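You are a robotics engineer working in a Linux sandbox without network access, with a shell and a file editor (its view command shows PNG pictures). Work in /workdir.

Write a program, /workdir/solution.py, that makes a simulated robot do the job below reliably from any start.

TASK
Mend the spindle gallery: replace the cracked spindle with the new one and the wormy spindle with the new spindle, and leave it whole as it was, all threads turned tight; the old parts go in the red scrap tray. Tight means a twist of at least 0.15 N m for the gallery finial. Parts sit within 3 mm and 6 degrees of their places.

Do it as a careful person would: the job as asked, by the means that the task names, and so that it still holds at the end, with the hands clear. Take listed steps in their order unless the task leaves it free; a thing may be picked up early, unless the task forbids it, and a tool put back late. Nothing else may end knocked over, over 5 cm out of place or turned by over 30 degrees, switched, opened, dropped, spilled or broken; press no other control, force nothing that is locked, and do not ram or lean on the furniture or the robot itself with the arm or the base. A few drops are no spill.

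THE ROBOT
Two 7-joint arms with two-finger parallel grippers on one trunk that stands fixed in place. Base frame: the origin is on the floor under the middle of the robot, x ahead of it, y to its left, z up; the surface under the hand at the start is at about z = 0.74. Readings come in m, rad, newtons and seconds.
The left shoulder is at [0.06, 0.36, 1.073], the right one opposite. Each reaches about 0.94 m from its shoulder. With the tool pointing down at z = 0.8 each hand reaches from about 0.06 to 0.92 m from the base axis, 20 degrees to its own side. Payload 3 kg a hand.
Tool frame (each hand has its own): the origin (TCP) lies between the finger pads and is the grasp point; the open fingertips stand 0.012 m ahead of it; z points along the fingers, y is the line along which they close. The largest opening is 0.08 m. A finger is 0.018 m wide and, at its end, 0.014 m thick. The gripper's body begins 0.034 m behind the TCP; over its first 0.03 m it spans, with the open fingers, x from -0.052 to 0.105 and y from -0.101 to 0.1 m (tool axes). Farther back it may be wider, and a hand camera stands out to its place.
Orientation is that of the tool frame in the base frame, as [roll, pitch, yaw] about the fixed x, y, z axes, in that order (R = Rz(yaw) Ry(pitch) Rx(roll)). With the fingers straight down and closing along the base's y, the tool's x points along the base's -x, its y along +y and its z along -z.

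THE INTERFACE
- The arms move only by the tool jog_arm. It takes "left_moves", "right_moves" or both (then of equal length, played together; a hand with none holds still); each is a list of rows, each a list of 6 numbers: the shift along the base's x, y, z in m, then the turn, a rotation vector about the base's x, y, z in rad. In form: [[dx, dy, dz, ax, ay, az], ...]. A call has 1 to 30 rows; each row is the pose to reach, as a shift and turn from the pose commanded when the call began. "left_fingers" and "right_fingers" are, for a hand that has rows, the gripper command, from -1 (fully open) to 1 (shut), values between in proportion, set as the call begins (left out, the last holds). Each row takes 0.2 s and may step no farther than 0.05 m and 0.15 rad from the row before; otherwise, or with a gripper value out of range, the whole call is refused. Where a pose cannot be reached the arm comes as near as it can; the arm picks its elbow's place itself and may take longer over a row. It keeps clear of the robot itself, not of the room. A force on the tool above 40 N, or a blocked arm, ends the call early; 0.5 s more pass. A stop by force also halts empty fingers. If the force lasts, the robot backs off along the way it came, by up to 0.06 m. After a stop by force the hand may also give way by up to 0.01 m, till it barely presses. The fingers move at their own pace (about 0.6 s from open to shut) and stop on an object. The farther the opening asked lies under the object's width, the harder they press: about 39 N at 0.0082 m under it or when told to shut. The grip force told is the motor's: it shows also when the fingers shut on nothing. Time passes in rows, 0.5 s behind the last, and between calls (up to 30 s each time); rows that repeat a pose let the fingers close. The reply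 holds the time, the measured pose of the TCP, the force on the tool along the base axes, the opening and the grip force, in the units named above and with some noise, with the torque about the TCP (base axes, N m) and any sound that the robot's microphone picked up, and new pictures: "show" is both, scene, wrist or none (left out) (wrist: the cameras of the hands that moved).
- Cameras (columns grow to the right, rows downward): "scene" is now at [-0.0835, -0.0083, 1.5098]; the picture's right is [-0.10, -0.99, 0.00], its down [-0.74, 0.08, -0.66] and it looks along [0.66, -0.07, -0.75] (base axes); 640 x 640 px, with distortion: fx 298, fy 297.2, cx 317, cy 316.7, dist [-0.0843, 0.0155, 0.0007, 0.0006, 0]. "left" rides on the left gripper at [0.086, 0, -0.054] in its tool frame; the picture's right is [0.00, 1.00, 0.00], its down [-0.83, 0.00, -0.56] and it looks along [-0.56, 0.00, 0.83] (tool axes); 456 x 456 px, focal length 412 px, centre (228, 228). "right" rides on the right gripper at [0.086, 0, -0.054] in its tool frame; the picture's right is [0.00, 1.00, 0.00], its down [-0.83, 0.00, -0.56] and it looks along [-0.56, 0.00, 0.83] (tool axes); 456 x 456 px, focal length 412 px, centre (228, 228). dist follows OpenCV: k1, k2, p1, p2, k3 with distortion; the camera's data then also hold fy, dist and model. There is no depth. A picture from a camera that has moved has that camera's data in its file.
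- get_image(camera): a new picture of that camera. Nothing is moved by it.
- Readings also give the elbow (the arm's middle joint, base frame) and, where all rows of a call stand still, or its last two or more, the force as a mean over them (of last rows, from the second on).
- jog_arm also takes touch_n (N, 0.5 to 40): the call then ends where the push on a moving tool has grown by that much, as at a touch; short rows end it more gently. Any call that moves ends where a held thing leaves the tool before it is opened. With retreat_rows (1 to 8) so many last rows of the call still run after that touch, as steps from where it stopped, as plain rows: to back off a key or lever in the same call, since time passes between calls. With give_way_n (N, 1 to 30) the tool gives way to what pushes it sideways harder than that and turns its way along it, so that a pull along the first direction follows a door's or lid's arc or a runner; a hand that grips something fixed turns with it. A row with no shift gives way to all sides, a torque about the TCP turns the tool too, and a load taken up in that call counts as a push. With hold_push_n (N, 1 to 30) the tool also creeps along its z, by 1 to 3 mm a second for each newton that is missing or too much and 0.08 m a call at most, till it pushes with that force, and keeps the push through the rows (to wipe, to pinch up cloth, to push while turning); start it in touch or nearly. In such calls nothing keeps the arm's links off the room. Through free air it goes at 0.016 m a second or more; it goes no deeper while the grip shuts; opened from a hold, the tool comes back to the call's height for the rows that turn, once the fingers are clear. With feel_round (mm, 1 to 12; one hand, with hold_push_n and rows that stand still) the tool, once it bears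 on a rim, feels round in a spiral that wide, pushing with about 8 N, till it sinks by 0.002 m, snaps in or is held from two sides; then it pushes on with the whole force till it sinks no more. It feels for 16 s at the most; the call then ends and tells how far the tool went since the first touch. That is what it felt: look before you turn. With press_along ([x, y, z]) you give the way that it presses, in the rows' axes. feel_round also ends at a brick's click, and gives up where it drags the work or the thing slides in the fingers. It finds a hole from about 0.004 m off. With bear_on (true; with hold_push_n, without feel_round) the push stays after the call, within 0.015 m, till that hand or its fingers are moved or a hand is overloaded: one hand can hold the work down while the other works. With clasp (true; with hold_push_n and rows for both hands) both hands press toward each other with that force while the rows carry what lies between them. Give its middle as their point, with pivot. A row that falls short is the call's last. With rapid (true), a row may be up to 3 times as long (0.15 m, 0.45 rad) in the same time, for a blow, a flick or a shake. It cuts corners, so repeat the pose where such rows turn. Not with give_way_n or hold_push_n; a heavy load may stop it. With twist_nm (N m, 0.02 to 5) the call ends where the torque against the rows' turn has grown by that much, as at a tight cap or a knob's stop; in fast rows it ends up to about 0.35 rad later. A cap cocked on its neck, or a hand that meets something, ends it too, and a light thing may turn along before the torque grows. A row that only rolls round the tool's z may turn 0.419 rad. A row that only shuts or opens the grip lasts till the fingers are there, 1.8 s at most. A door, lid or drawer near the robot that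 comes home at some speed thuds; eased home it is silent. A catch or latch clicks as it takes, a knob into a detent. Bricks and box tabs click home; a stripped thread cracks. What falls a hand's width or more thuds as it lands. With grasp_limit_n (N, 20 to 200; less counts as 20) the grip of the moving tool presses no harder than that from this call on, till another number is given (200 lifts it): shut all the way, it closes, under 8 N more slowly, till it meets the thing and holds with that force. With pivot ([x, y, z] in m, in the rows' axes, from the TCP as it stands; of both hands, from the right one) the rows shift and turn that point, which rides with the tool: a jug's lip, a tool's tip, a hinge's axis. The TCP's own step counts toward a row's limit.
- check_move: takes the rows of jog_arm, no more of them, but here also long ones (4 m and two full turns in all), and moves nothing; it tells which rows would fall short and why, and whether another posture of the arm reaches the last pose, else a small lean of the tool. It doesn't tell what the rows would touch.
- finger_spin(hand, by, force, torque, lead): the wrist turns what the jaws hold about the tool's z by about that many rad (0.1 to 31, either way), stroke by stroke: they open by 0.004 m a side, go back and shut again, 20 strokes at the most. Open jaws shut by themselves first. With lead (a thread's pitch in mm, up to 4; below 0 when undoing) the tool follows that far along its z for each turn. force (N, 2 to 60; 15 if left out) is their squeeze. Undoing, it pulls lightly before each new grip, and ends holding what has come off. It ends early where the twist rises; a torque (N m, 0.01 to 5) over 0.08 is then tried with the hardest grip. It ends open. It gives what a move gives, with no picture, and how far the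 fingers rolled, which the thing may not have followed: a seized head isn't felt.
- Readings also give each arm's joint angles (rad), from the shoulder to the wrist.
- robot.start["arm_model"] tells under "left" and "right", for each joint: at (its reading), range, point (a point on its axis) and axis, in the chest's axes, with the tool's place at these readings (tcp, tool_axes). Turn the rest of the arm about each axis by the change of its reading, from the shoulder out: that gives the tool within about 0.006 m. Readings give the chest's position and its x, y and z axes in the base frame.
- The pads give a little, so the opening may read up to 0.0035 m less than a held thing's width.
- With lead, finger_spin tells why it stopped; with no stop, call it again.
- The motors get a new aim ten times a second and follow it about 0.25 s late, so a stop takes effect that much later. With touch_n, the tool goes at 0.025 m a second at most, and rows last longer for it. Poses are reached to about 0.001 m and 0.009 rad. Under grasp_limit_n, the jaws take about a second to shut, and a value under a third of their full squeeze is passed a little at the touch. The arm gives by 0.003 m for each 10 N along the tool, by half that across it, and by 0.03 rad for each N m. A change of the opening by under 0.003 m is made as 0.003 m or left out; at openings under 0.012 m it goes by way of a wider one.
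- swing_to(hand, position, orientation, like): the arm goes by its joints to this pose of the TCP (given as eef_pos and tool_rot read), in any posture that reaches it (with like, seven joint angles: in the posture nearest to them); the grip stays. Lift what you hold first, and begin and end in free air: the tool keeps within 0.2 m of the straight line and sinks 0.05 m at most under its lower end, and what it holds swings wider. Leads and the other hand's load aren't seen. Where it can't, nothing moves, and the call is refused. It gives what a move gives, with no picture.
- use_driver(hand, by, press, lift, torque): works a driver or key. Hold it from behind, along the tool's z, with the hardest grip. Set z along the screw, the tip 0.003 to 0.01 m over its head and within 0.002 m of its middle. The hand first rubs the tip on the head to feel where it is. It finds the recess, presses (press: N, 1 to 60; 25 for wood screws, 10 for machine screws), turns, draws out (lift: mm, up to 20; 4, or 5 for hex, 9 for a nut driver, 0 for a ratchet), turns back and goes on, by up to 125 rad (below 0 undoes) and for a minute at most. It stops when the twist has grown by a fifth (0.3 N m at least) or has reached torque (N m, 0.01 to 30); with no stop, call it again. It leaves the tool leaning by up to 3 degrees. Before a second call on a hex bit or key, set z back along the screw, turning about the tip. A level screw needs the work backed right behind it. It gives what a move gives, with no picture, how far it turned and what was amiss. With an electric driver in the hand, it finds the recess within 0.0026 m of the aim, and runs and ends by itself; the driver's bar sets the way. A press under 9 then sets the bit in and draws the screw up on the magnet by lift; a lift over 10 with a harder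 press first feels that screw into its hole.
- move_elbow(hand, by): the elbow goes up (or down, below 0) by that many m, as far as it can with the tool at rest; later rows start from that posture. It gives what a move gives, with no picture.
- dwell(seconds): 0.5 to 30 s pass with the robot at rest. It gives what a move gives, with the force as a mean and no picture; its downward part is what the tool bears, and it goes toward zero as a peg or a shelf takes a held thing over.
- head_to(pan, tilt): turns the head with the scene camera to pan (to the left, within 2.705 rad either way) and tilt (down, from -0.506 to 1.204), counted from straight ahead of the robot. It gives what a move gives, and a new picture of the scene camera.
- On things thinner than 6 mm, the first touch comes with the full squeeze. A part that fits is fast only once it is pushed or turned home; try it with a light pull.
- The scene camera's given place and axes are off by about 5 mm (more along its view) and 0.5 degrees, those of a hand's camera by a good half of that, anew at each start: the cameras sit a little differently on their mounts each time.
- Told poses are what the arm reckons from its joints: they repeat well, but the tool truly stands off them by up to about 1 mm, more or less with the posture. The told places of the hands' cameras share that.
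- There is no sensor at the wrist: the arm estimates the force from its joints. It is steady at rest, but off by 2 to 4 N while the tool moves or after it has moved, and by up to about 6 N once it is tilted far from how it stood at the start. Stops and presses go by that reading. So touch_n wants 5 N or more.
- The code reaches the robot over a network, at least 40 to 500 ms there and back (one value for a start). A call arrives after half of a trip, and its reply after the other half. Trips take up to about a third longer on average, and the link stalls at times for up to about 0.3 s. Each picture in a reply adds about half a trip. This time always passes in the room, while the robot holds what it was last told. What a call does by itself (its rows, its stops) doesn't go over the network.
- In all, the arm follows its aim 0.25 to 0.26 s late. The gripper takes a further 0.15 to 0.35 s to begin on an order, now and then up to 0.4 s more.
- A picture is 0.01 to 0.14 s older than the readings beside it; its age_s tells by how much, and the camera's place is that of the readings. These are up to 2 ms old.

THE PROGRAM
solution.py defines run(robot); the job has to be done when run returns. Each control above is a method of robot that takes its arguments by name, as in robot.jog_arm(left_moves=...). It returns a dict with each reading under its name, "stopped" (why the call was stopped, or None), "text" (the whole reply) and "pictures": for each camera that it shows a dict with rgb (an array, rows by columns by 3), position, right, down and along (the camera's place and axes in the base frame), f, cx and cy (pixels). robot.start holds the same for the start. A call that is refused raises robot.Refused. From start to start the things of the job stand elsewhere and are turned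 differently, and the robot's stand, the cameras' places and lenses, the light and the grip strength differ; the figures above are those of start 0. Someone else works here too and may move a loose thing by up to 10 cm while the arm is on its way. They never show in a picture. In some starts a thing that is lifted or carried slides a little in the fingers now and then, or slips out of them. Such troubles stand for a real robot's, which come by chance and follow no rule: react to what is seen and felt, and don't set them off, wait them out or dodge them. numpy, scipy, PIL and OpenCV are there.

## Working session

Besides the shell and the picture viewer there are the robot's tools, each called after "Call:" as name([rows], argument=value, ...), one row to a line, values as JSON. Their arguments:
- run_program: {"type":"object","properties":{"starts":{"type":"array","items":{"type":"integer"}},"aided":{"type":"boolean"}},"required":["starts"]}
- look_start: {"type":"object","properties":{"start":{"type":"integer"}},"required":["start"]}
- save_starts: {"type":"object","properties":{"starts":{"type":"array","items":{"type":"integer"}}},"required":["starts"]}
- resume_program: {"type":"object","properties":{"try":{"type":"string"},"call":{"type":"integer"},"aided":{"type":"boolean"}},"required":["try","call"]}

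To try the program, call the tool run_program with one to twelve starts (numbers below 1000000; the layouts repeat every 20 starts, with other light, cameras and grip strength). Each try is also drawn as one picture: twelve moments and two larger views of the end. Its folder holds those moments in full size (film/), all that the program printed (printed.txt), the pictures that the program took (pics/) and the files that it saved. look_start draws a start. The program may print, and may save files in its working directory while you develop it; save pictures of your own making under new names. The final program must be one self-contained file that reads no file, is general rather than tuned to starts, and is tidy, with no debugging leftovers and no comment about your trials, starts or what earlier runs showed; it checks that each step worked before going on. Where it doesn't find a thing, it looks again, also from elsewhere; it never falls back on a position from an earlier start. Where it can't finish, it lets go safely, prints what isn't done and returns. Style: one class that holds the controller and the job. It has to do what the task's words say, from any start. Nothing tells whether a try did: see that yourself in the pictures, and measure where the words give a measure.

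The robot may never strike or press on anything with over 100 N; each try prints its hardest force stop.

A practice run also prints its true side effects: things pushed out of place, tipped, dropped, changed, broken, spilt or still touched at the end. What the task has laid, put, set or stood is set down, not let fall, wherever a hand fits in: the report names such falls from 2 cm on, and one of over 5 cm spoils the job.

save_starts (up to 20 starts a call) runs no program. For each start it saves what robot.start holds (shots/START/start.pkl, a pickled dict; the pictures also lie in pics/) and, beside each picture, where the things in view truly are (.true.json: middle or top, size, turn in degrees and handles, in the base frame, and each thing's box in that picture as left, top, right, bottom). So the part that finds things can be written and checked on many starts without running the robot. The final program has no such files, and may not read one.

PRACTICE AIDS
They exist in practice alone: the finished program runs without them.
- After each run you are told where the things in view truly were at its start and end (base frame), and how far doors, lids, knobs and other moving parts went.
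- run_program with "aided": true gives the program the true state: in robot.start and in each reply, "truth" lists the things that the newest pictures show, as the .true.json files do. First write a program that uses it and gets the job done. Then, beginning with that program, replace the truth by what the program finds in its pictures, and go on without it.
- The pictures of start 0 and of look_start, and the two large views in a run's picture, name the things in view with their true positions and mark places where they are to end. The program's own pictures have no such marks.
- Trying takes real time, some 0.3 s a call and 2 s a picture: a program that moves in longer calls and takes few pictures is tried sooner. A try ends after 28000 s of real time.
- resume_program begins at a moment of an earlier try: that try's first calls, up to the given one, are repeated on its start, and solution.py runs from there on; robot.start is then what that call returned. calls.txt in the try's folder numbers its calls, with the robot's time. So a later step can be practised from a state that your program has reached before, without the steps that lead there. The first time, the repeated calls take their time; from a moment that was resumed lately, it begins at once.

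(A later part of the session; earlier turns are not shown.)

```bash
cd /workdir && ls && wc -l src/*.py solution.py && cat dev/build.sh && cat src/a_vision.py
```

```text
dev
pics
runs
shots
solution.py
src
start0
   520 src/a_vision.py
  1127 src/b_job.py
  1736 solution.py
  3383 total
#!/bin/bash
cd /workdir
cat src/a_vision.py src/b_job.py > solution.py
[ "$1" = final ] || cat dev/hooks.py >> solution.py
for f in "${@:2}"; do cat $f >> solution.py; done
python3 -m py_compile solution.py && wc -l solution.py; rm -rf __pycache__; date
"""Mends the spindle gallery: swaps its cracked and its wormy spindle for the new ones.

One hand unscrews the finial and holds the top rail aside while the other changes the spindles.
Things are found by their colour and outline, and measured by fitting their shapes to the edges
in the pictures. Shapes are given in mm; everything else is in m and rad.
"""
import itertools
from contextlib import suppress
from types import SimpleNamespace as NS

import cv2
import numpy as np
from scipy.ndimage import gaussian_filter1d
from scipy.spatial.transform import Rotation

MM = 0.001
X, Y, UP = np.eye(3)


# ---------------------------------------------------------------- poses

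def turn(vector):
    return Rotation.from_rotvec(vector).as_matrix()


def pose(p=(0, 0, 0), R=None):
    T = np.eye(4)
    T[:3, 3] = p
    if R is not None:
        T[:3, :3] = R
    return T


def nudge(T, d):
    """T shifted by d[:3] and turned by d[3:], both in its own axes."""
    return T @ pose(d[:3], turn(d[3:]))


def place(T, points):
    return np.asarray(points, float) @ T[:3, :3].T + T[:3, 3]


def inverse(T):
    return pose(-T[:3, :3].T @ T[:3, 3], T[:3, :3].T)


def raised(T, height):
    return pose(UP * height) @ T


def apart(A, B):
    return float(np.linalg.norm(A[:3, 3] - B[:3, 3]))


def heading(T):
    return float(np.arctan2(T[1, 0], T[0, 0]))


def tilt(T):
    return float(np.arccos(np.clip(T[2, 2], -1, 1)))


def unit(v):
    return v / np.maximum(np.linalg.norm(v, axis=-1, keepdims=True), 1e-12)


def lattice(span, step, axes=(X, Y)):
    """Shifts on a square grid that reaches span along each of the axes, both ways."""
    line = np.arange(-round(span / step), round(span / step) + 1) * step
    return np.array(list(itertools.product(line, repeat=len(axes)))) @ np.array(axes)


def turned(T, angles, axis=UP):
    """Copies of pose T, turned on the spot by each of the angles."""
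    return [pose(T[:3, 3], turn(axis * angle) @ T[:3, :3]) for angle in angles]


# ---------------------------------------------------------------- shapes

def box(size, z, at=(0, 0)):
    low = np.array([at[0] - size[0] / 2, at[1] - size[1] / 2, z[0]]) * MM
    high = np.array([at[0] + size[0] / 2, at[1] + size[1] / 2, z[1]]) * MM
    return NS(kind='box', low=low, high=high)


def lathe(profile, at=(0, 0), lift=0):
    """A turned solid; the profile lists (height, radius) from the bottom up."""
    z, r = np.array(profile, float).T * MM
    z, at = z + lift * MM, np.array(at) * MM
    return NS(kind='lathe', z=z, r=r, at=at, low=np.r_[at - r.max(), z[0]], high=np.r_[at + r.max(), z[-1]])


def bore(radius, z, at=(0, 0)):
    return NS(kind='bore', r=radius * MM, z=z * MM, at=np.array(at) * MM)


def thing(tint, shapes, trim=(), screens=()):
    """shapes have the tint; trim has edges to go by but another colour; screens only hide edges."""
    return NS(tint=tint, shapes=[*shapes, *trim], tinted=len(shapes),
              solids=[s for s in (*shapes, *trim, *screens) if s.kind != 'bore'])


def hidden(solids, points, eye, skin=0.15 * MM):
    """Which points have one of the solids between them and the eye."""
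    way = eye - points
    way[np.abs(way) < 1e-9] = 1e-9
    out = np.zeros(len(points), bool)
    for s in solids:
        a, b = (s.low + skin - points) / way, (s.high - skin - points) / way
        enter = np.maximum(np.minimum(a, b).max(1), 0)
        leave = np.minimum(np.maximum(a, b).min(1), 1)
        hit = np.flatnonzero((enter < leave) & ~out)
        if s.kind == 'lathe' and len(hit):
            t = np.linspace(enter[hit], leave[hit], 40, axis=1)
            q = points[hit, None] + t[..., None] * way[hit, None]
            radius = np.linalg.norm(q[..., :2] - s.at, axis=2)
            hit = hit[(radius < np.interp(q[..., 2], s.z, s.r) - skin).any(1)]
        out[hit] = True
    return out


def ring(at, radius, z, gap):
    angle = np.linspace(0, 2 * np.pi, int(np.clip(2 * np.pi * radius / gap, 12, 64)), endpoint=False)
    out = np.c_[np.cos(angle), np.sin(angle), 0 * angle]
    return np.r_[at, z] + radius * out, np.cross(UP, out), out


def outline(s, eye, gap):
    """Yields (points, tangents, outward directions, is-silhouette) for the edges of a shape."""
    if s.kind == 'bore':
        points, tangents, out = ring(s.at, s.r, s.z, gap / 2)
        if eye[2] > s.z:
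            yield points, tangents, -out, np.ones(len(points), bool)
    elif s.kind == 'box':
        axes = np.eye(3)
        for k, i, j in ((0, 1, 2), (1, 2, 0), (2, 0, 1)):
            count = max(2, int((s.high[k] - s.low[k]) / gap / 2))
            along = np.linspace(s.low[k], s.high[k], count + 2)[1:-1]
            for (si, ci), (sj, cj) in itertools.product(((-1, s.low[i]), (1, s.high[i])),
                                                        ((-1, s.low[j]), (1, s.high[j]))):
                faces = int(si * (eye[i] - ci) > 0) + int(sj * (eye[j] - cj) > 0)
                if faces:
                    yield (np.outer(along, axes[k]) + ci * axes[i] + cj * axes[j], np.tile(axes[k], (count, 1)),
                           np.tile(si * axes[i] + sj * axes[j], (count, 1)), np.full(count, faces == 1))
    else:
        z, r = np.r_[s.z[0], s.z, s.z[-1]], np.r_[0, s.r, 0]
        slope = unit(np.c_[np.diff(r), np.diff(z)])
        e = eye[:2] - s.at
        far, bearing = np.linalg.norm(e) + 1e-9, np.arctan2(e[1], e[0])
        for i, (dr, dz) in enumerate(slope):
            if i:
                points, tangents, out = ring(s.at, r[i], z[i], gap)
                normals = [b * out - a * UP for a, b in slope[i - 1:i + 1]]
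                faces = sum(((n * (eye - points)).sum(1) > 0).astype(int) for n in normals)
                bend = slope[i - 1, 0] * dz - slope[i - 1, 1] * dr
                keep = ((faces == 1) & (bend > 0)) | ((faces == 2) & (bend > 0.6))
                yield points[keep], tangents[keep], (normals[0] + normals[1])[keep], faces[keep] == 1
            cosine = (r[i] + (eye[2] - z[i]) * dr / dz) / far if dz > 0.1 else 1.0
            count = round((z[i + 1] - z[i]) / gap)
            if abs(cosine) < 1 and count:
                share = (np.arange(count) + 0.5) / count
                for angle in (bearing + np.arccos(cosine), bearing - np.arccos(cosine)):
                    out = np.array([np.cos(angle), np.sin(angle), 0])
                    step = (r[i + 1] - r[i]) * out + (z[i + 1] - z[i]) * UP
                    yield (np.r_[s.at, z[i]] + r[i] * out + np.outer(share, step), np.tile(unit(step), (count, 1)),
                           np.tile(dz * out - dr * UP, (count, 1)), np.ones(count, bool))


# ---------------------------------------------------------------- the things of the job

SPINDLE_PROFILE = [(-11.2, 2.75), (-9.3, 4.5), (0, 4.5), (0, 9.45), (7.8, 9.45), (10.4, 6.1), (15.2, 8.1),
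                   (19.8, 6.1), (32.1, 10.45), (41.6, 10.5), (65.8, 5.85), (71.2, 8.15), (76, 6), (79.3, 9.5),
                   (87.6, 9.5), (87.6, 4.05), (96.2, 4.05), (98.5, 2.1)]
FINIAL_PROFILE = [(0, 13.1), (10.3, 13.1), (13.2, 7.5), (17.5, 9.3), (25, 7.1), (30, 0.2)]
POST_PROFILE = [(44, 11), (48.6, 7.85), (62.2, 12.2), (84, 7.85), (90.6, 11)]

# Places in the gallery's own axes: x across it, away from the robot, y along it, z up from its underside.
SLOTS = (-102, -52, 52, 102)
POSTS = (-152, 0, 152)
TABLE_Z, SLOT_Z, RAIL_Z, FINIAL_Z = -12, 22, 117, 124
STAND_HOLES, STAND_Z = (-30, 30), 24

BOARD = [box((90, 389), (TABLE_Z, 0))] + [box((14, 33), (0, 16.5), (x, y)) for x in (-30, 30) for y in (-168, 168)]
FRAME = [box((44, 340), (0, SLOT_Z))] + [
    part for xy in ((0, y) for y in POSTS)
    for part in (box((25.2, 25.2), (22, 44), xy), lathe(POST_PROFILE, xy), box((25, 25), (90.6, 109.8), xy))]
STUD = lathe([(109.8, 2.9), (129, 2.9), (130, 2)])
PINS = [lathe([(109.8, 4), (120, 4), (122.5, 2.2)], (0, y)) for y in POSTS if y]


def rail_shapes(z):
    """The rail's bar and its holes, with its middle at that height."""
    return [box((34, 340), (z - 7, z + 7))], [bore(5, z + 7, (0, y)) for y in SLOTS + POSTS if y]


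def gallery(slots=SLOTS, rail=True, finial=True):
    """The gallery with spindles in these slots, and with or without its rail and finial."""
    spindles = [lathe(SPINDLE_PROFILE, (0, y), SLOT_Z) for y in slots]
    holes = [bore(4.9, SLOT_Z, (0, y)) for y in SLOTS if y not in slots]
    if not rail:
        return thing('teal', FRAME, [STUD, *PINS, *holes, *spindles], BOARD)
    bar, rail_holes = rail_shapes(RAIL_Z)
    top = lathe(FINIAL_PROFILE, lift=FINIAL_Z) if finial else STUD
    return thing('teal', FRAME + bar, [top, *rail_holes], BOARD + spindles)


def stand(holes=STAND_HOLES):
    """The stand with spindles in these holes."""
    return thing('wood', [box((50, 120), (0, STAND_Z))] + [lathe(SPINDLE_PROFILE, (0, y), STAND_Z) for y in holes],
                 [bore(4.9, STAND_Z, (0, y)) for y in STAND_HOLES if y not in holes])


SPINDLE = thing('wood', [lathe(SPINDLE_PROFILE)])
PALE_SPINDLE = thing('pale', SPINDLE.shapes)
SPINDLE_AREA = 2100  # in square mm: what a spindle that lies on a surface hides of it
FINIAL = thing('gold', [lathe(FINIAL_PROFILE)])
RAIL = thing('teal', *rail_shapes(0))
TRAY = thing('red', [box((135, 190), (0, 35))])
TRAY_FLOOR = 4
TRAY_WALLS = [box((135, 190), (0, TRAY_FLOOR))] + [
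    wall for k in (-1, 1) for wall in (box((3, 190), (0, 35), (66 * k, 0)), box((135, 3), (0, 35), (0, 93.5 * k)))]


# ---------------------------------------------------------------- pictures

def ramp(value, low, high):
    return np.clip((value - low) / (high - low), 0, 1)


def make_view(picture, mount=np.zeros(6), covers=()):
    """A picture with its camera's pose and its colour maps; covers are (solids, pose) that block the sight."""
    told = pose(picture['position'], Rotation.from_matrix(
        np.c_[picture['right'], picture['down'], picture['along']]).as_matrix())
    rgb = cv2.GaussianBlur(np.asarray(picture['rgb'], np.float32), (0, 0), 0.6)
    level = np.log(cv2.GaussianBlur(rgb, (0, 0), 0.7) + 8)
    hue = level[..., :2] - level[..., 1:]
    hue -= np.median(np.vstack([hue[np.abs(hue).max(2) < 0.15], np.zeros((1, 2), np.float32)]), 0)
    reddish, yellowish = hue[..., 0], hue[..., 1]
    red, gold = ramp(reddish - yellowish, 0.2, 0.5), ramp(yellowish, 0.4, 0.6) * ramp(reddish, -0.2, 0.0)
    wood = ramp(yellowish, 0.07, 0.18) * ramp(reddish, -0.15, 0.0) * (1 - red) * (1 - gold)
    tints = dict(teal=ramp(-reddish, 0.1, 0.4), red=red, gold=gold, plain=1 - ramp(np.abs(hue).max(2), 0.1, 0.2),
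                 wood=wood, pale=wood * (1 - ramp(reddish + yellowish, 0.4, 0.48)))
    return NS(rgb=rgb, tints=tints, told=told, eye=nudge(told, mount), covers=list(covers),
              focal=np.array([picture['f'], picture.get('fy', picture['f'])]),
              centre=np.array([picture['cx'], picture['cy']]), dist=picture.get('dist'))


def tinted(view, tint):
    """The view with one of its colour maps in place of the picture, which leaves few edges to mistake."""
    return NS(**{**vars(view), 'rgb': np.dstack([view.tints[tint] * 200] * 3).astype(np.float32)})


def project(view, points, eye=None):
    q = place(inverse(view.eye if eye is None else eye), points)
    depth = np.maximum(q[..., 2], 1e-4)
    x, y = np.clip(q[..., 0] / depth, -2, 2), np.clip(q[..., 1] / depth, -2, 2)
    if view.dist is not None:
        k1, k2, p1, p2, k3 = view.dist
        r2 = x * x + y * y
        gain = 1 + r2 * (k1 + r2 * (k2 + r2 * k3))
        x, y = (x * gain + 2 * p1 * x * y + p2 * (r2 + 2 * x * x), y * gain + 2 * p2 * x * y + p1 * (r2 + 2 * y * y))
    return np.stack([x, y], -1) * view.focal + view.centre


def in_frame(view, pixels, margin=0):
    rows, columns = view.rgb.shape[:2]
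    u, v = pixels[..., 0], pixels[..., 1]
    return (u >= margin) & (v >= margin) & (u <= columns - 1 - margin) & (v <= rows - 1 - margin)


def sample(image, pixels):
    flat = np.asarray(pixels, np.float32).reshape(-1, 2)
    padded = np.zeros((len(flat) // 1000 + 1, 1000, 2), np.float32)
    padded.reshape(-1, 2)[:len(flat)] = flat
    values = cv2.remap(image, padded, None, cv2.INTER_LINEAR, borderMode=cv2.BORDER_REPLICATE)
    return values.reshape(-1, *image.shape[2:])[:len(flat)].reshape(*pixels.shape[:-1], *image.shape[2:])


def behind(view, points, things, skin=0.15 * MM):
    """Which points lie behind one of the things, which are (solids, pose)."""
    out = np.zeros(len(points), bool)
    for solids, T in things:
        out |= hidden(solids, place(inverse(T), points), place(inverse(T), view.eye[:3, 3]), skin)
    return out


def in_sight(view, points):
    return in_frame(view, project(view, points), 3) & ~behind(view, points, view.covers)


def covered(view, things):
    """The view, with these things blocking the sight as well."""
    return NS(**{**vars(view), 'covers': view.covers + list(things)})


def pixel_size(view, T):
    return max(apart(view.eye, T), 0.1) / view.focal[0]


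def trace(view, what, T, spacing=3.0):
    """The visible edge points of a thing at pose T, with their pixels and outward normals there."""
    eye = place(inverse(T), view.eye[:3, 3])
    parts = [(*edge, np.full(len(edge[0]), i < what.tinted)) for i, s in enumerate(what.shapes)
             for edge in outline(s, eye, spacing * pixel_size(view, T))]
    points, tangents, outward, silhouette, coloured = (np.concatenate(c) for c in zip(*parts))
    keep = np.flatnonzero(in_sight(view, place(T, points)))
    keep = keep[~hidden(what.solids, points[keep], eye)]
    points = points[keep]
    pixels = project(view, place(T, points))
    along = unit(project(view, place(T, points + 1e-4 * tangents[keep])) - pixels)
    normals = np.c_[along[:, 1], -along[:, 0]]
    out = project(view, place(T, points + 1e-4 * outward[keep])) - pixels
    normals *= np.where((normals * out).sum(1) < 0, -1, 1)[:, None]
    return NS(points=points, pixels=pixels, normals=normals, silhouette=silhouette[keep], tinted=coloured[keep])


def contrast(view, what, T, shifts, inset):
    """For each shift of pose T: how far the thing's tint lies just inside its outline and not just outside."""
    marks = trace(view, what, T, 5.0)
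    rim = np.flatnonzero(marks.silhouette & marks.tinted)
    if len(rim) < 8:
        return np.zeros(len(shifts))
    rim = rim[np.linspace(0, len(rim) - 1, min(len(rim), 70)).astype(int)]
    pixels = project(view, place(T, marks.points[rim]) + shifts[:, None])
    out = max(1.5, inset / pixel_size(view, T)) * marks.normals[rim]
    tint = view.tints[what.tint]
    return ((sample(tint, pixels - out) - sample(tint, pixels + out)) * in_frame(view, pixels)).mean(1)


def search(views, what, poses, shifts, inset, count=1):
    """The best few of all poses with all shifts, by contrast, no two at the same place and turned alike."""
    scores = np.array([sum(contrast(view, what, T, shifts, inset) for view in views) for T in poses])
    found = []
    for _ in range(count):
        i, j = np.unravel_index(scores.argmax(), scores.shape)
        found.append(pose(shifts[j]) @ poses[i])
        alike = [np.trace(T[:3, :3].T @ poses[i][:3, :3]) > 2.5 for T in poses]
        scores[np.ix_(alike, np.linalg.norm(shifts - shifts[j], axis=1) < 4 * inset)] = -np.inf
    return found


def find_edges(view, marks, reach):
    """For each mark, how far along its normal the clearest edge within reach lies, and how sure that is."""
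    steps = np.arange(-reach - 2, reach + 2.01, 0.5)
    along = marks.normals[:, ::-1] * [-1, 1]
    lines = marks.pixels[:, None] + steps[None, :, None] * marks.normals[:, None]
    colours = sum(sample(view.rgb, lines + k * along[:, None]) for k in (-1, 0, 1)) / 3
    slope = np.linalg.norm(gaussian_filter1d(colours, 1.4, axis=1, order=1, mode='nearest'), axis=2) * 2
    clarity = slope / (np.linalg.norm(colours, axis=2).mean(1, keepdims=True) + 40)
    peak = (slope >= np.roll(slope, 1, 1)) & (slope > np.roll(slope, -1, 1)) & (np.abs(steps) <= reach)
    score = peak * clarity / (clarity + 0.04) * np.exp(-0.5 * (steps / reach) ** 2)
    best = np.clip(score.argmax(1), 1, len(steps) - 2)
    rows = np.arange(len(best))
    a, b, c = (slope[rows, best + k] for k in (-1, 0, 1))
    offset = steps[best] + 0.5 * np.clip((a - c) / np.minimum(2 * (a - 2 * b + c), -1e-6), -0.5, 0.5)
    return offset, peak[rows, best] * ramp(clarity[rows, best], 0.008, 0.038)


def fit(views, what, T, spread, reach=6, axes=None, mount=None):
    """Refines pose T so that the thing's edges lie on those in the pictures, up to reach pixels away.

    spread is how far the pose may be off, along and about its own axes or those of the pose axes. With
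    a mount, the camera's offset from its told place is refined too. support is the share of the outline
    that was found.
    """
    axes = T if axes is None else axes
    rest = inverse(axes) @ T
    spread, x = np.maximum(spread, 1e-6), np.zeros(6)
    if mount is not None:
        spread, x = np.r_[spread, [3 * MM] * 3, [0.006] * 3], np.r_[x, mount]
    for reach in np.geomspace(reach, 2, 4 + int(reach / 2)).round():
        found = []
        for view in views:
            if mount is not None:
                view.eye = nudge(view.told, x[6:])
            marks = trace(view, what, nudge(axes, x[:6]) @ rest)
            if marks.silhouette.sum() >= 6:
                offset, sure = find_edges(view, marks, reach)
                found.append((view, marks, marks.pixels + offset[:, None] * marks.normals, sure))
        if not found:
            return NS(T=T, support=0.0, contrast=0.0, mount=mount)

        def misses(x):
            at = nudge(axes, x[:6]) @ rest
            return np.concatenate([
                ((project(v, place(at, m.points), None if mount is None else nudge(v.told, x[6:])) - seen)
                 * m.normals).sum(1) for v, m, seen, _ in found])

        sure, miss = np.concatenate([f[3] for f in found]), misses(x)
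        J = np.stack([(misses(x + 1e-5 * e) - miss) / 1e-5 for e in np.eye(len(x))], 1) * spread
        step = np.zeros(len(x))
        for scale in np.geomspace(reach / 2, max(0.6, reach / 6), 6):
            weight = sure / (1 + ((miss + J @ step) / scale) ** 2) ** 2 / 4
            step = -np.linalg.solve(J.T @ (J * weight[:, None]) + np.eye(len(x)), J.T @ (weight * miss) + x / spread)
        x = x + step * spread
    good = (np.abs(miss + J @ step) < 1.0) & (sure > 0.3)
    T = nudge(axes, x[:6]) @ rest
    return NS(T=T, support=float(good[np.concatenate([f[1].silhouette for f in found])].mean()), mount=x[6:],
              contrast=float(np.mean([contrast(f[0], what, T, np.zeros((1, 3)), 1.5 * MM) for f in found])))


def merit(found):
    return found.support * found.contrast


def gaps(points, obstacles):
    """How far each point is from the nearest of the obstacles, which are (solids, pose)."""
    gap = np.full(len(points), np.inf)
    for solids, T in obstacles:
        local = place(inverse(T), points)
        for s in solids:
            x, y, z = (local - np.clip(local, s.low, s.high)).T
            if s.kind == 'lathe':
                x, y = np.maximum(np.hypot(*(local[:, :2] - s.at).T) - s.r.max(), 0), 0
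            gap = np.minimum(gap, np.sqrt(x * x + y * y + z * z))
    return gap


def locate(view, what, guess, span, angles=(0,), spread=(5 * MM, 5 * MM, 0, 0, 0, 0.05), avoid=()):
    """The best fit of a thing that stands level within span of the guess, turned by one of the angles."""
    step = np.clip(span / 30, 3 * MM, 8 * MM)
    shifts = lattice(span, step)
    shifts = shifts[gaps(guess[:3, 3] + shifts, avoid) > 0.02]
    pitch = abs(angles[1] - angles[0]) if len(angles) > 1 else 0.0
    fits = []
    for T in search([view], what, turned(guess, angles), shifts, 4 * MM, count=3):
        finer = turned(T, np.unique(np.linspace(-0.6, 0.6, 7) * pitch))
        T, = search([view], what, finer, lattice(1.5 * step, step / 4), 2 * MM)
        fits.append(fit([view], what, T, spread, reach=np.clip(3 * MM / pixel_size(view, T), 2, 6)))
    return max(fits, key=merit)


def strays(views, tint, points, alike):
    """The points that show the tint in two views and lack it in none. Known things alike in tint do not count."""
    def shows(view, points):
        pixels = project(view, points)
        return in_frame(view, pixels) & (sample(view.tints[tint], pixels) > 0.5)

    points = points[sum(shows(view, points) for view in views) >= 2]
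    for view in views:
        lacking = np.flatnonzero(~shows(view, points))
        points = np.delete(points, lacking[in_sight(view, points[lacking])], 0)
    seen = [shows(view, points) & in_sight(view, points) for view in views]
    apart_from_known = sum(mask & ~behind(view, points + 0.3 * unit(points - view.eye[:3, 3]), alike, -2 * MM)
                           for mask, view in zip(seen, views))
    return points[(apart_from_known >= 1) & (apart_from_known + sum(seen) >= 4)]


def rods(points, length, radius):
    """Yields the middle and direction of straight runs among the points, the fullest first."""
    dice = np.random.default_rng(0)
    while len(points) >= 8:
        a, b = points[dice.integers(len(points), size=(2, 300))]
        off = points - (a + b)[:, None] / 2
        along = (off * unit(b - a)[:, None]).sum(2)
        near = (np.abs(along) < length / 2) & ((off ** 2).sum(2) - along ** 2 < radius ** 2)
        best = near[near.sum(1).argmax()]
        if best.sum() < 8:
            return
        run, points = points[best], points[~best]
        yield run.mean(0), np.linalg.svd(run - run.mean(0), full_matrices=False)[2][0]


def lying(way):
    """The rotation that points z that way and keeps y level, with x pointing downward."""
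    return turn(UP * np.arctan2(way[1], way[0])) @ turn(Y * np.arccos(np.clip(way[2], -1, 1)))


def fit_along(views, what, centre, way):
    """The best fit of a thing that lies with its middle near the centre and its length about along the way."""
    body = what.solids[0]
    size, middle = body.high - body.low, (body.high + body.low) / 2
    along = lattice(size.max() / 2, size.max() / 40, [way])
    shifts = (along[:, None] + lattice(0.3 * np.median(size), 3 * MM, lying(way).T[:2])).reshape(-1, 3)
    if what is RAIL:
        turns = [[lying(way) @ turn(UP * roll) @ np.array([Y, UP, X]).T] for roll in np.arange(6) * np.pi / 6]
    elif what is FINIAL:
        turns = [[turn(UP * yaw) @ turn(Y * tip) for yaw in np.arange(12 if tip else 1) * np.pi / 6]
                 for tip in (0.0, 0.8, 1.5, 2.0)]
        shifts = lattice(6 * MM, 2 * MM, np.eye(3))
    else:
        turns = [[lying(way)], [lying(-way)]]
    maps, spread, fits = [tinted(view, what.tint) for view in views], np.repeat([5 * MM, 0.15], 3), []
    for choice in turns:
        T, = search(views, what, [pose(centre - R @ middle, R) for R in choice], shifts, 2.5 * MM)
        T = fit(maps, what, T, spread, 8, T @ pose(middle)).T
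        fits.append(fit(views, what, T, spread / 2, 4, T @ pose(middle)))
    found = max(fits, key=merit)
    return NS(**vars(found), centre=place(found.T, middle), way=found.T[:3, size.argmax()])


def find_fallen(views, what, points, possible, support):
    """The pose of a thing that lies any way among these points, with its middle at a possible place, or None."""
    size, fits = what.solids[0].high - what.solids[0].low, []
    for centre, way in itertools.islice(rods(points[possible(points)], size.max(), 0.6 * np.median(size)), 6):
        steep = what is not FINIAL and abs(way[2]) > 0.75
        found = max((fit_along(views, what, centre, along) for along in ([way, UP] if steep else [way])), key=merit)
        for _ in range(3):
            again = fit_along(views, what, found.centre, found.way) if 0.08 < merit(found) < 0.45 else found
            if merit(again) < merit(found) + 0.005:
                break
            found = again
        if found.support > support and found.contrast > 0.25 and possible(found.centre[None])[0]:
            fits.append(found)
            if merit(found) > 0.45:
                break
    return max(fits, key=merit).T if fits else None


def blemishes(view, T):
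    """Of the side of a spindle that faces the camera: the share that is dark, and the longest dark mark."""
    eye = place(inverse(T), view.eye[:3, 3])
    z, angle = np.meshgrid(np.arange(22, 64, 0.5) * MM, np.arctan2(eye[1], eye[0]) + np.linspace(-0.9, 0.9, 33),
                           indexing='ij')
    radius = np.interp(z, SPINDLE.shapes[0].z, SPINDLE.shapes[0].r)
    points = np.stack([radius * np.cos(angle), radius * np.sin(angle), z], -1)
    shade = np.pad(sample(view.rgb, project(view, place(T, points))).sum(2), 8, 'edge')
    dark = (shade < 0.62 * cv2.morphologyEx(shade, cv2.MORPH_CLOSE, np.ones((15, 15), np.uint8)))[8:-8, 8:-8]
    stats = cv2.connectedComponentsWithStats(dark.astype(np.uint8))[2]
    return NS(share=float(dark.mean()), length=stats[1:, cv2.CC_STAT_HEIGHT].max(initial=0) * 0.5 * MM)
```

```bash
cd /workdir && sed -n 1,420p src/b_job.py
```

```text
# ---------------------------------------------------------------- the robot

SIDE = {'left': 1, 'right': -1}
TABLE_HEIGHT = 0.74
FINGERTIP = 12
STUD_LENGTH = 6
HALF_TURN = np.arange(-6, 6) * np.pi / 12
FULL_TURN = np.arange(-12, 12) * np.pi / 12

# The hand behind its fingers, in the tool's axes: body, connector, camera, its bracket, grip handle, wrist.
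HAND = [box((42, 204), (-112, -34)), box((26, 34), (-83, -44), (-40, 0)), box((39, 30), (-85, -47), (93.5, 0)),
        box((55, 16), (-100, -70), (52.5, 0)), box((110, 180), (-152, -112)), box((90, 90), (-270, -152))]
CAMERA = pose([0.086, 0, -0.054], np.array([Y, [-0.8276, 0, -0.5613], [-0.5613, 0, 0.8276]]).T)


def fingers(opening):
    half = opening / MM / 2
    return [part for k in (-1, 1) for part in (box((19, 15), (-12, 12.5), (0, k * (half + 7))),
                                               box((23, 25), (-34, -10), (0, k * (half + 13))))]


def skin(boxes, gap=8 * MM):
    """Points all over the faces of the boxes."""
    points = []
    for s in boxes:
        lines = [np.linspace(a, b, int((b - a) / gap) + 2) for a, b in zip(s.low, s.high)]
        grid = np.array(list(itertools.product(*lines)))
        points.append(grid[((grid == s.low) | (grid == s.high)).any(1)])
    return np.vstack(points)


HAND_SKIN = skin(HAND)


def tool_pose(p=(0, 0, 0), yaw=0.0, lean=0.0):
    """Fingers down. At yaw 0 the camera is on the robot's side; lean tips the fingers away from the camera."""
    return pose(p, turn(UP * yaw) @ turn(-Y * lean) @ np.diag([-1.0, 1.0, -1.0]))


def tool_yaw(T):
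    return float(np.arctan2(-T[0, 1], T[1, 1]))


def viewpoint(target, distance, yaw=0.0, lean=0.0):
    """The tool pose at which the hand's camera looks at the target from that distance."""
    T = tool_pose(yaw=yaw, lean=lean)
    return pose(target - place(T @ CAMERA, UP * distance)) @ T


def untwisted(grip):
    """A tool pose that is given in a part's axes, turned round the part's z until it has no yaw."""
    return pose(R=turn(-UP * tool_yaw(grip))) @ grip


def grip_lean(grip):
    """The lean of a tool pose that is given in a part's axes."""
    return float(np.arctan2(-grip[2, 0], -grip[2, 2]))


def wrap(angle):
    return (angle + np.pi) % (2 * np.pi) - np.pi


def upright(T):
    return pose(T[:3, 3], turn(UP * heading(T)))


def at(x=0.0, y=0.0, z=0.0):
    """A shift given in mm, as a pose."""
    return pose(np.array([x, y, z]) * MM)


def make_part(name, what, widths, holds, leans, slack=6):
    """A thing to be moved, with the ways to hold it.

    The jaws close across its shaft's z, to one of the widths, at one of the holds along it. To be put in its
    place it has to be held by the first width, within slack of the first hold, and with a lean between the
    leans. home tells that it is still, or again, in its seat; T is its pose while it is known to lie loose.
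    """
    return NS(name=name, what=what, widths=np.array(widths) * MM, holds=np.array(holds) * MM, leans=leans,
              slack=slack * MM, shaft=np.eye(4), home=True, T=None, last_seen=None)


def make_spindle(name, scrap=False):
    return make_part(name, SPINDLE, (19, 21), (83, 37, 4), None if scrap else (0.15, 1.05))


class GalleryMender:
    """The controller of both arms, and the job."""

    RESTING_POSTURE = [0.6, -0.75, -0.6, 2.55, -0.45, 1.27, 0.3]
    FINIAL_GRIP = tool_pose([0, 0, 14 * MM])
    TIGHT_TWIST = 0.25
    NUDGES = ((0, 0), (0, 0), (1.3, 0), (-1.3, 0), (0, 1.3), (0, -1.3), (2.5, 0), (-2.5, 0))

    def __init__(self, robot):
        self.robot = robot
        self.now = robot.start
        self.shoulder = {hand: np.add(self.now['chest position'], self.now['arm_model'][hand]['point'][0])
                         for hand in SIDE}
        self.mount = {camera: np.zeros(6) for camera in (*SIDE, 'scene')}
        self.load = dict.fromkeys(SIDE)
        self.holder = self.fitter = None
        self.setbacks, self.blocked = 0, []
        self.base = self.stand = self.tray = self.stud = None
        self.table, self.table_views = TABLE_HEIGHT, []
        self.filled, self.stocked = list(SLOTS), list(STAND_HOLES)
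        self.scrap, self.scrapped = [], 0
        self.finial = make_part('finial', FINIAL, (26,), (5,), (-0.02, 0.02))
        self.rail = make_part('top rail', RAIL, (34, 14), sorted(range(-150, 151, 25), key=abs), (1.2, 1.95), 90)
        self.old = [make_spindle(name, scrap=True) for name in ('cracked spindle', 'wormy spindle')]
        self.undone = [f'the {part.name} is not {goal}' for part in self.old for goal in ('in the tray', 'replaced')]

    # ------------------------------------------------------------ controller

    def call(self, control, **arguments):
        """Runs one control and returns why it stopped, if it did."""
        self.now = getattr(self.robot, control)(**arguments)
        return self.now['stopped']

    def fell_short(self):
        return 'out of reach' in self.now['text']

    def tool(self, hand):
        return pose(self.now[hand + '_eef_pos'], Rotation.from_euler('xyz', self.now[hand + '_tool_rot']).as_matrix())

    def opening(self, hand):
        return self.now[hand + '_opening']

    def held(self, hand):
        """The pose of the part in the hand."""
        return self.tool(hand) @ inverse(self.load[hand].grip)

    def bearing(self, hand, T):
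        way = T[:3, 3] - self.shoulder[hand]
        return np.arctan2(way[1], way[0])

    def roll(self, hand, T):
        """About how far the last joint is from the middle of its range at tool pose T, as a turn to the left."""
        return wrap(tool_yaw(T) - self.bearing(hand, T) + SIDE[hand] * np.pi / 4)

    def in_reach(self, hand, T):
        way = place(T, -0.21 * UP) - self.shoulder[hand]
        along = way @ T[:3, 2]
        stretch = np.hypot(along, np.linalg.norm(way - along * T[:3, 2]) - 0.088)
        return 0.2 < stretch < 0.705 and abs(self.roll(hand, T)) < 2.75

    def path(self, hand, start, goal, step, turn_step):
        """Poses straight to the goal; the tool rolls the way round that the wrist allows."""
        axis = np.cross(start[:3, 2], goal[:3, 2])
        swing = unit(axis) * np.arctan2(np.linalg.norm(axis), start[:3, 2] @ goal[:3, 2])
        twist = heading(inverse(pose(R=turn(swing)) @ start) @ goal)
        allowed = self.roll(hand, start) + self.bearing(hand, start) - self.roll(hand, goal) - self.bearing(hand, goal)
        twist = allowed + wrap(twist - allowed)
        count = int(max(apart(start, goal) / step, np.hypot(twist, np.linalg.norm(swing)) / turn_step)) + 1
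        return [pose((1 - k) * start[:3, 3] + k * goal[:3, 3], turn(swing * k) @ start[:3, :3] @ turn(UP * twist * k))
                for k in np.arange(1, count + 1) / count]

    def rows(self, hand, poses):
        tool = self.tool(hand)
        return {hand + '_moves': [[*map(float, T[:3, 3] - tool[:3, 3]),
                                   *map(float, Rotation.from_matrix(T[:3, :3] @ tool[:3, :3].T).as_rotvec())]
                                  for T in poses]}

    def route(self, hand, start, goal):
        """The corners of a way to the goal: over the gallery, or with a load no higher than need be."""
        part = self.load[hand]
        top = self.table + (0.172 if self.finial.home else 0.152) + (part.hang if part else 0.03)
        for height in [*np.arange(min(start[2, 3], goal[2, 3]) if part else top, top, 0.02), top]:
            ends = [raised(end, height - end[2, 3]) if end[2, 3] < height - 0.005 else end for end in (start, goal)]
            if height == top or all(self.clearance(T, part.width, part) > 0.008
                                    for T in self.path(hand, *ends, 0.015, 0.1)):
                return [end for end in ends if end is not start and end is not goal] + [goal]

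    def can_visit(self, hand, *goals):
        """Whether the arm gets to the goals, one after the other, from its present posture."""
        poses = [self.tool(hand)]
        for goal in goals:
            for corner in self.route(hand, poses[-1], goal):
                poses += self.path(hand, poses[-1], corner, 1.0, 0.7)
        return 'every row is in reach' in self.robot.check_move(**self.rows(hand, poses[1:31]))['text']

    def jog(self, hand, goal, step=0.04, turn_step=0.125, **options):
        """Moves the tool straight to the goal, and returns why it stopped, if it did."""
        while True:
            poses = self.path(hand, self.tool(hand), goal, step, turn_step)
            stopped = self.call('jog_arm', **self.rows(hand, poses[:22]), **options)
            if self.check_loads(hand):
                continue
            if stopped or len(poses) <= 22 or apart(self.tool(hand), poses[21]) > 0.005 or self.fell_short():
                return stopped

    def move(self, hand, goal, step=0.04, **options):
        """A move that has to arrive."""
        stopped = self.jog(hand, goal, step, **options)
        if stopped or apart(self.tool(hand), goal) > 0.008:
            raise RuntimeError(f'the {hand} hand did not get through ({stopped or "out of reach"})')

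    def settle(self, hand, goal, point=(0, 0, 0)):
        """Moves until the point, given in the tool's axes, is as near to its goal as the arm can bring it."""
        self.move(hand, goal, 0.02)
        for _ in range(4):
            tool = self.tool(hand)
            miss = place(goal, point) - place(tool, point)
            askew = Rotation.from_matrix(goal[:3, :3] @ tool[:3, :3].T).magnitude()
            if np.linalg.norm(miss[:2]) < 0.3 * MM and abs(miss[2]) < 0.7 * MM and askew < 0.006:
                break
            if np.linalg.norm(self.now[hand + '_ft_force']) > 14:
                raise RuntimeError(f'the {hand} hand bears on something')
            self.move(hand, goal if askew >= 0.006 else pose(miss) @ tool)

    def come_down(self, hand, goal, beyond=0.0):
        """Lowers the tool to the goal, or that much beyond it, slowly at the last. Tells whether it met something."""
        return bool(self.jog(hand, raised(goal, 0.008), 0.01, touch_n=7)
                    or self.jog(hand, raised(goal, -beyond), 0.002, touch_n=6))

    def travel(self, hand, goal, strict=True):
        """Goes to the goal round the known things; unless strict, as near to it as the arm reaches."""
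        step = 0.025 if self.load[hand] else 0.04
        for corner in self.route(hand, self.tool(hand), goal):
            if strict:
                self.move(hand, corner, step)
            elif self.jog(hand, corner, step):
                raise RuntimeError(f'the {hand} hand met something ({self.now["stopped"]})')

    def park(self, hand):
        """Brings the hand back beside the work, and its arm into a posture far from the ends of its joints."""
        spot = [0.42, 0.41 * SIDE[hand], 1.1]
        self.travel(hand, tool_pose(spot), strict=False)
        if self.tool(hand)[2, 3] < 1.0:
            self.jog(hand, raised(self.tool(hand), spot[2] - self.tool(hand)[2, 3]))
        if np.abs(np.subtract(self.now[hand + '_joint angles'], self.RESTING_POSTURE)).max() > 0.3:
            self.call('swing_to', hand=hand, position=spot, orientation=[np.pi, 0.0, np.pi], like=self.RESTING_POSTURE)

    def set_jaws(self, hand, opening, **options):
        self.call('jog_arm', **{hand + '_moves': [[0.0] * 6], hand + '_fingers': float(1 - opening / 0.04)}, **options)

    def grasp(self, hand, part, grip):
        """Shuts the jaws on the part; grip is the tool's pose in the part's axes."""
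        self.set_jaws(hand, 0.0, grasp_limit_n=200)
        width = min(part.widths, key=lambda width: abs(width - MM - self.opening(hand)))
        if abs(width - MM - self.opening(hand)) > 4 * MM:
            self.set_jaws(hand, min(0.08, max(part.widths[0], self.opening(hand)) + 0.014))
            raise RuntimeError(f'the jaws did not get a proper hold of the {part.name}')
        part.grip = nudge(grip, [0, inverse(grip)[1, 3], 0, 0, 0, 0])
        part.width, part.home, part.T, self.load[hand] = width, False, None, part
        part.hang = max(0.03, self.tool(hand)[2, 3] - place(self.held(hand), skin(part.what.solids))[:, 2].min())

    def release(self, hand):
        part = self.load[hand]
        part.last_seen, self.load[hand] = self.held(hand), None
        self.set_jaws(hand, part.width + 0.013)

    def check_loads(self, busy):
        """Notes parts that have slipped out of the jaws. Tells whether the last call was cut short by that."""
        cut_short = 'left the tool' in (self.now['stopped'] or '')
        if cut_short:
            self.call('dwell', seconds=1.0)
        for hand, part in self.load.items():
            if part and (self.opening(hand) < 4 * MM or self.now[hand + '_gripper_force'] < 3):
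                part.last_seen, self.load[hand] = self.held(hand), None
                if hand == busy:
                    raise RuntimeError(f'the {part.name} slipped out of the {hand} hand')
                print(f'The {part.name} slipped out of the {hand} hand; it will be picked up again.')
        return cut_short

    # ------------------------------------------------------------ seeing

    def look(self, camera):
        picture = self.robot.get_image(camera=camera)['pictures'][camera]
        covers = [(fingers(self.opening(hand)) + ([] if hand == camera else HAND), self.tool(hand)) for hand in SIDE]
        return make_view(picture, self.mount[camera], covers)

    def look_from(self, hand, T):
        """A view from tool pose T or near it. An arm that winds itself up on the way starts afresh."""
        self.travel(hand, T, strict=False)
        if self.fell_short() and 'at its end' in self.now['text'] and not self.load[hand]:
            self.park(hand)
            self.travel(hand, T, strict=False)
        return self.look(hand)

    def look_at_gallery(self, hand, point, distance, yaw=0.0, lean=0.0):
        return self.look_from(hand, self.base @ viewpoint(np.array(point) * MM, distance, yaw, lean))

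    def gallery(self):
        return gallery(self.filled, self.rail.home, self.finial.home)

    def obstacles(self, tint=None):
        """The known things as (solids, pose); with a tint, only the fixed ones of that colour."""
        whole = self.gallery()
        teal = whole.solids[:whole.tinted]
        known = [('teal', teal, self.base), ('wood', whole.solids[len(teal):], self.base),
                 ('wood', stand(self.stocked).solids, self.stand), ('red', TRAY_WALLS, self.tray)]
        known += [(None, part.what.solids, part.T) for part in (self.finial, self.rail)]
        known += [(None, SPINDLE.solids, T) for T in self.scrap]
        return [(solids, T) for colour, solids, T in known if T is not None and tint in (None, colour)]

    def clearance(self, T, opening, load=None):
        """How near the hand, and its load if given, come to the known things; the fingers may come a bit nearer."""
        body, tips, things = place(T, HAND_SKIN), place(T, skin(fingers(opening), 5 * MM)), self.obstacles()
        if load:
            body = np.vstack([body, place(T @ inverse(load.grip), skin(load.what.solids))])
        return min(gaps(body, things).min(), gaps(tips, things).min() + 2.5 * MM, body[:, 2].min() - self.table)

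    def has_room(self, hand, T, opening, margin=3 * MM):
        """Whether the hand can come down to tool pose T."""
        return (self.in_reach(hand, T) and place(T, skin(fingers(opening), 1.0))[:, 2].min() > self.table + 0.5 * MM
                and all(self.clearance(raised(T, height), opening) > margin for height in (0, 0.02, 0.05, 0.09)))

    def past_load(self, hand, view):
        """The view, with what the hand holds blocking the sight."""
        return covered(view, [(self.load[hand].what.solids, self.held(hand))] if self.load[hand] else [])

    def measure_base(self, views):
        """Measures the gallery anew, since it has some play in its cleats."""
        found = max((fit(views, self.gallery(), self.base @ at(x, y), [2 * MM, 2 * MM, MM, 0.002, 0.002, 0.006])
                     for x, y in ((0, 0), (2, 0), (-2, 0), (0, 2), (0, -2))), key=lambda f: f.support)
        if found.support < 0.45:
            raise RuntimeError('the gallery is not to be seen where it stood')
        self.base = upright(found.T)
        return found.T

    def measure_load(self, hand, view):
        """Measures how the part sits in the jaws, since it may have slid or turned. Tells whether it was seen."""
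        part, tool = self.load[hand], self.tool(hand)

        def best_fit(guesses):
            return max((fit([view], part.what, T, [3 * MM, 0.7 * MM, 3 * MM, 0.005, 0.04, 0.005], axes=tool)
                        for T in guesses), key=merit)

        poses = [nudge(tool, [0, 0, 0, 0, angle, 0]) @ inverse(part.grip) for angle in np.linspace(-0.4, 0.4, 21)]
        shifts = lattice(0.018, 1.5 * MM, tool[:3, [0, 2]].T)
        found = best_fit([self.held(hand), *search([view], part.what, poses, shifts, 1.5 * MM, count=3)])
        found = best_fit(pose(tool[:3, 0] * x * MM) @ found.T for x in range(-8, 9, 2))
        if merit(found) < 0.2:
            self.check_loads(hand)
            return False
        part.grip = inverse(found.T) @ tool
        return True

    def look_past_load(self, hand):
        """Measures the load, and returns the view past it. A load that cannot be made out is set down."""
        part, view = self.load[hand], self.look(hand)
        if not self.measure_load(hand, view):
            self.lay_aside(hand)
            raise RuntimeError(f'the {part.name} was not to be seen in the {hand} hand')
        return self.past_load(hand, view)

    def spots_round(self, T, step):
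        """Spots on the table under T and round it, the nearest first, but none far behind the gallery."""
        spots = T[:3, 3] * [1, 1, 0] + self.table * UP + sorted(lattice(step, step), key=np.linalg.norm)
        return [spots[0], *spots[1:][place(inverse(self.base), spots[1:])[:, 0] < 0.08]]

    def seek(self, hand, name, what, guess, angles):
        """Finds a thing that stands on the table near the guess, looking round more widely if need be."""
        for spot in self.spots_round(guess, 0.16):
            view = self.past_load(hand, self.look_from(hand, viewpoint(spot + 0.03 * UP, 0.36, lean=-0.15)))
            found = locate(view, what, pose(spot), 0.14, angles, avoid=[(BOARD, self.base)])
            if found.support > 0.25 and found.contrast > 0.28 and found.support + found.contrast > 1.0:
                return found.T, view
        raise RuntimeError(f'the {name} is not to be found')

    def seek_tray(self, hand):
        """Finds the tray, and the spindles in it by how much of its floor they hide."""
        self.tray, view = self.seek(hand, 'scrap tray', TRAY, self.tray, HALF_TURN)
        floor = lattice(0.09, 2 * MM)
        floor = place(self.tray @ at(z=TRAY_FLOOR + 10), floor[np.abs(floor[:, 0]) < 0.063])
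        bare = sample(view.tints['red'] + view.tints['gold'], project(view, floor)) > 0.5
        taken = floor[in_sight(view, floor) & ~bare]
        runs = itertools.islice(rods(taken, 0.11, 0.012), int(len(taken) * 2 ** 2 / SPINDLE_AREA + 0.3))
        self.scrap = [pose(middle, lying(way)) @ at(z=-44) for middle, way in runs]

    def seek_stand(self, hand):
        self.stand, _ = self.seek(hand, 'stand of the new spindles', stand(self.stocked), self.stand, FULL_TURN)

    def look_round(self, hand, spot):
        """Views of a spot on the table from several sides."""
        self.park(hand)
        self.set_jaws(hand, 0.08)
        self.table_views = [
            covered(self.look_from(hand, viewpoint(spot + 0.03 * UP, 0.4, yaw * SIDE[hand], lean)), self.obstacles())
            for yaw, lean in ((-1.5, 0.0), (0.0, -0.45), (0.0, 0.1), (1.3, 0.0))]
        return self.table_views

    def find(self, hand, part):
        """Finds a part that lies loose, whichever way, near where it was last seen.

        A spindle in the tray is scrap and does not count. One on the wooden board is told by its paler hue.
        """
        part.T, looks, taken = None, [(part.what, self.obstacles(part.what.tint), 0.6)], []
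        if part.what is SPINDLE:
            standing = [(SPINDLE.solids, self.base @ at(0, y, SLOT_Z)) for y in self.filled]
            standing += [(SPINDLE.solids, self.stand @ at(0, y, STAND_Z)) for y in self.stocked]
            looks, taken = [*looks, (PALE_SPINDLE, standing, 0.74)], [(TRAY.solids, self.tray), *standing]

        def possible(points):
            return (points[:, 2] > self.table + 4 * MM) & (gaps(points, taken) > 0)

        room = (lattice(0.26, 5 * MM)[:, None] + np.arange(5, 165, 5)[:, None] * MM * UP).reshape(-1, 3)
        for spot in self.spots_round(part.last_seen, 0.2):
            views = self.look_round(hand, spot)
            for what, alike, support in looks:
                T = find_fallen(views, what, strays(views, what.tint, spot + room, alike), possible, support)
                if T is not None:
                    part.T = part.last_seen = pose(T[:3, 3]) if what is FINIAL and tilt(T) < 0.12 else T
                    return
        raise RuntimeError(f'the {part.name} is not to be found')

    # ------------------------------------------------------------ loose parts

    def misfit(self, part, grip):
        """How far a grip is from one with which the part can be put in its place."""
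        grip = untwisted(inverse(part.shaft) @ grip)
        lean = grip_lean(grip)
        if not part.leans:
            return max(0.0, 0.55 - abs(lean))
        crossing = grip[2, 3] + grip[0, 3] / np.tan(lean) if abs(lean) > 0.15 else part.holds[0]
        return (max(0.0, part.leans[0] - lean, lean - part.leans[1])
```

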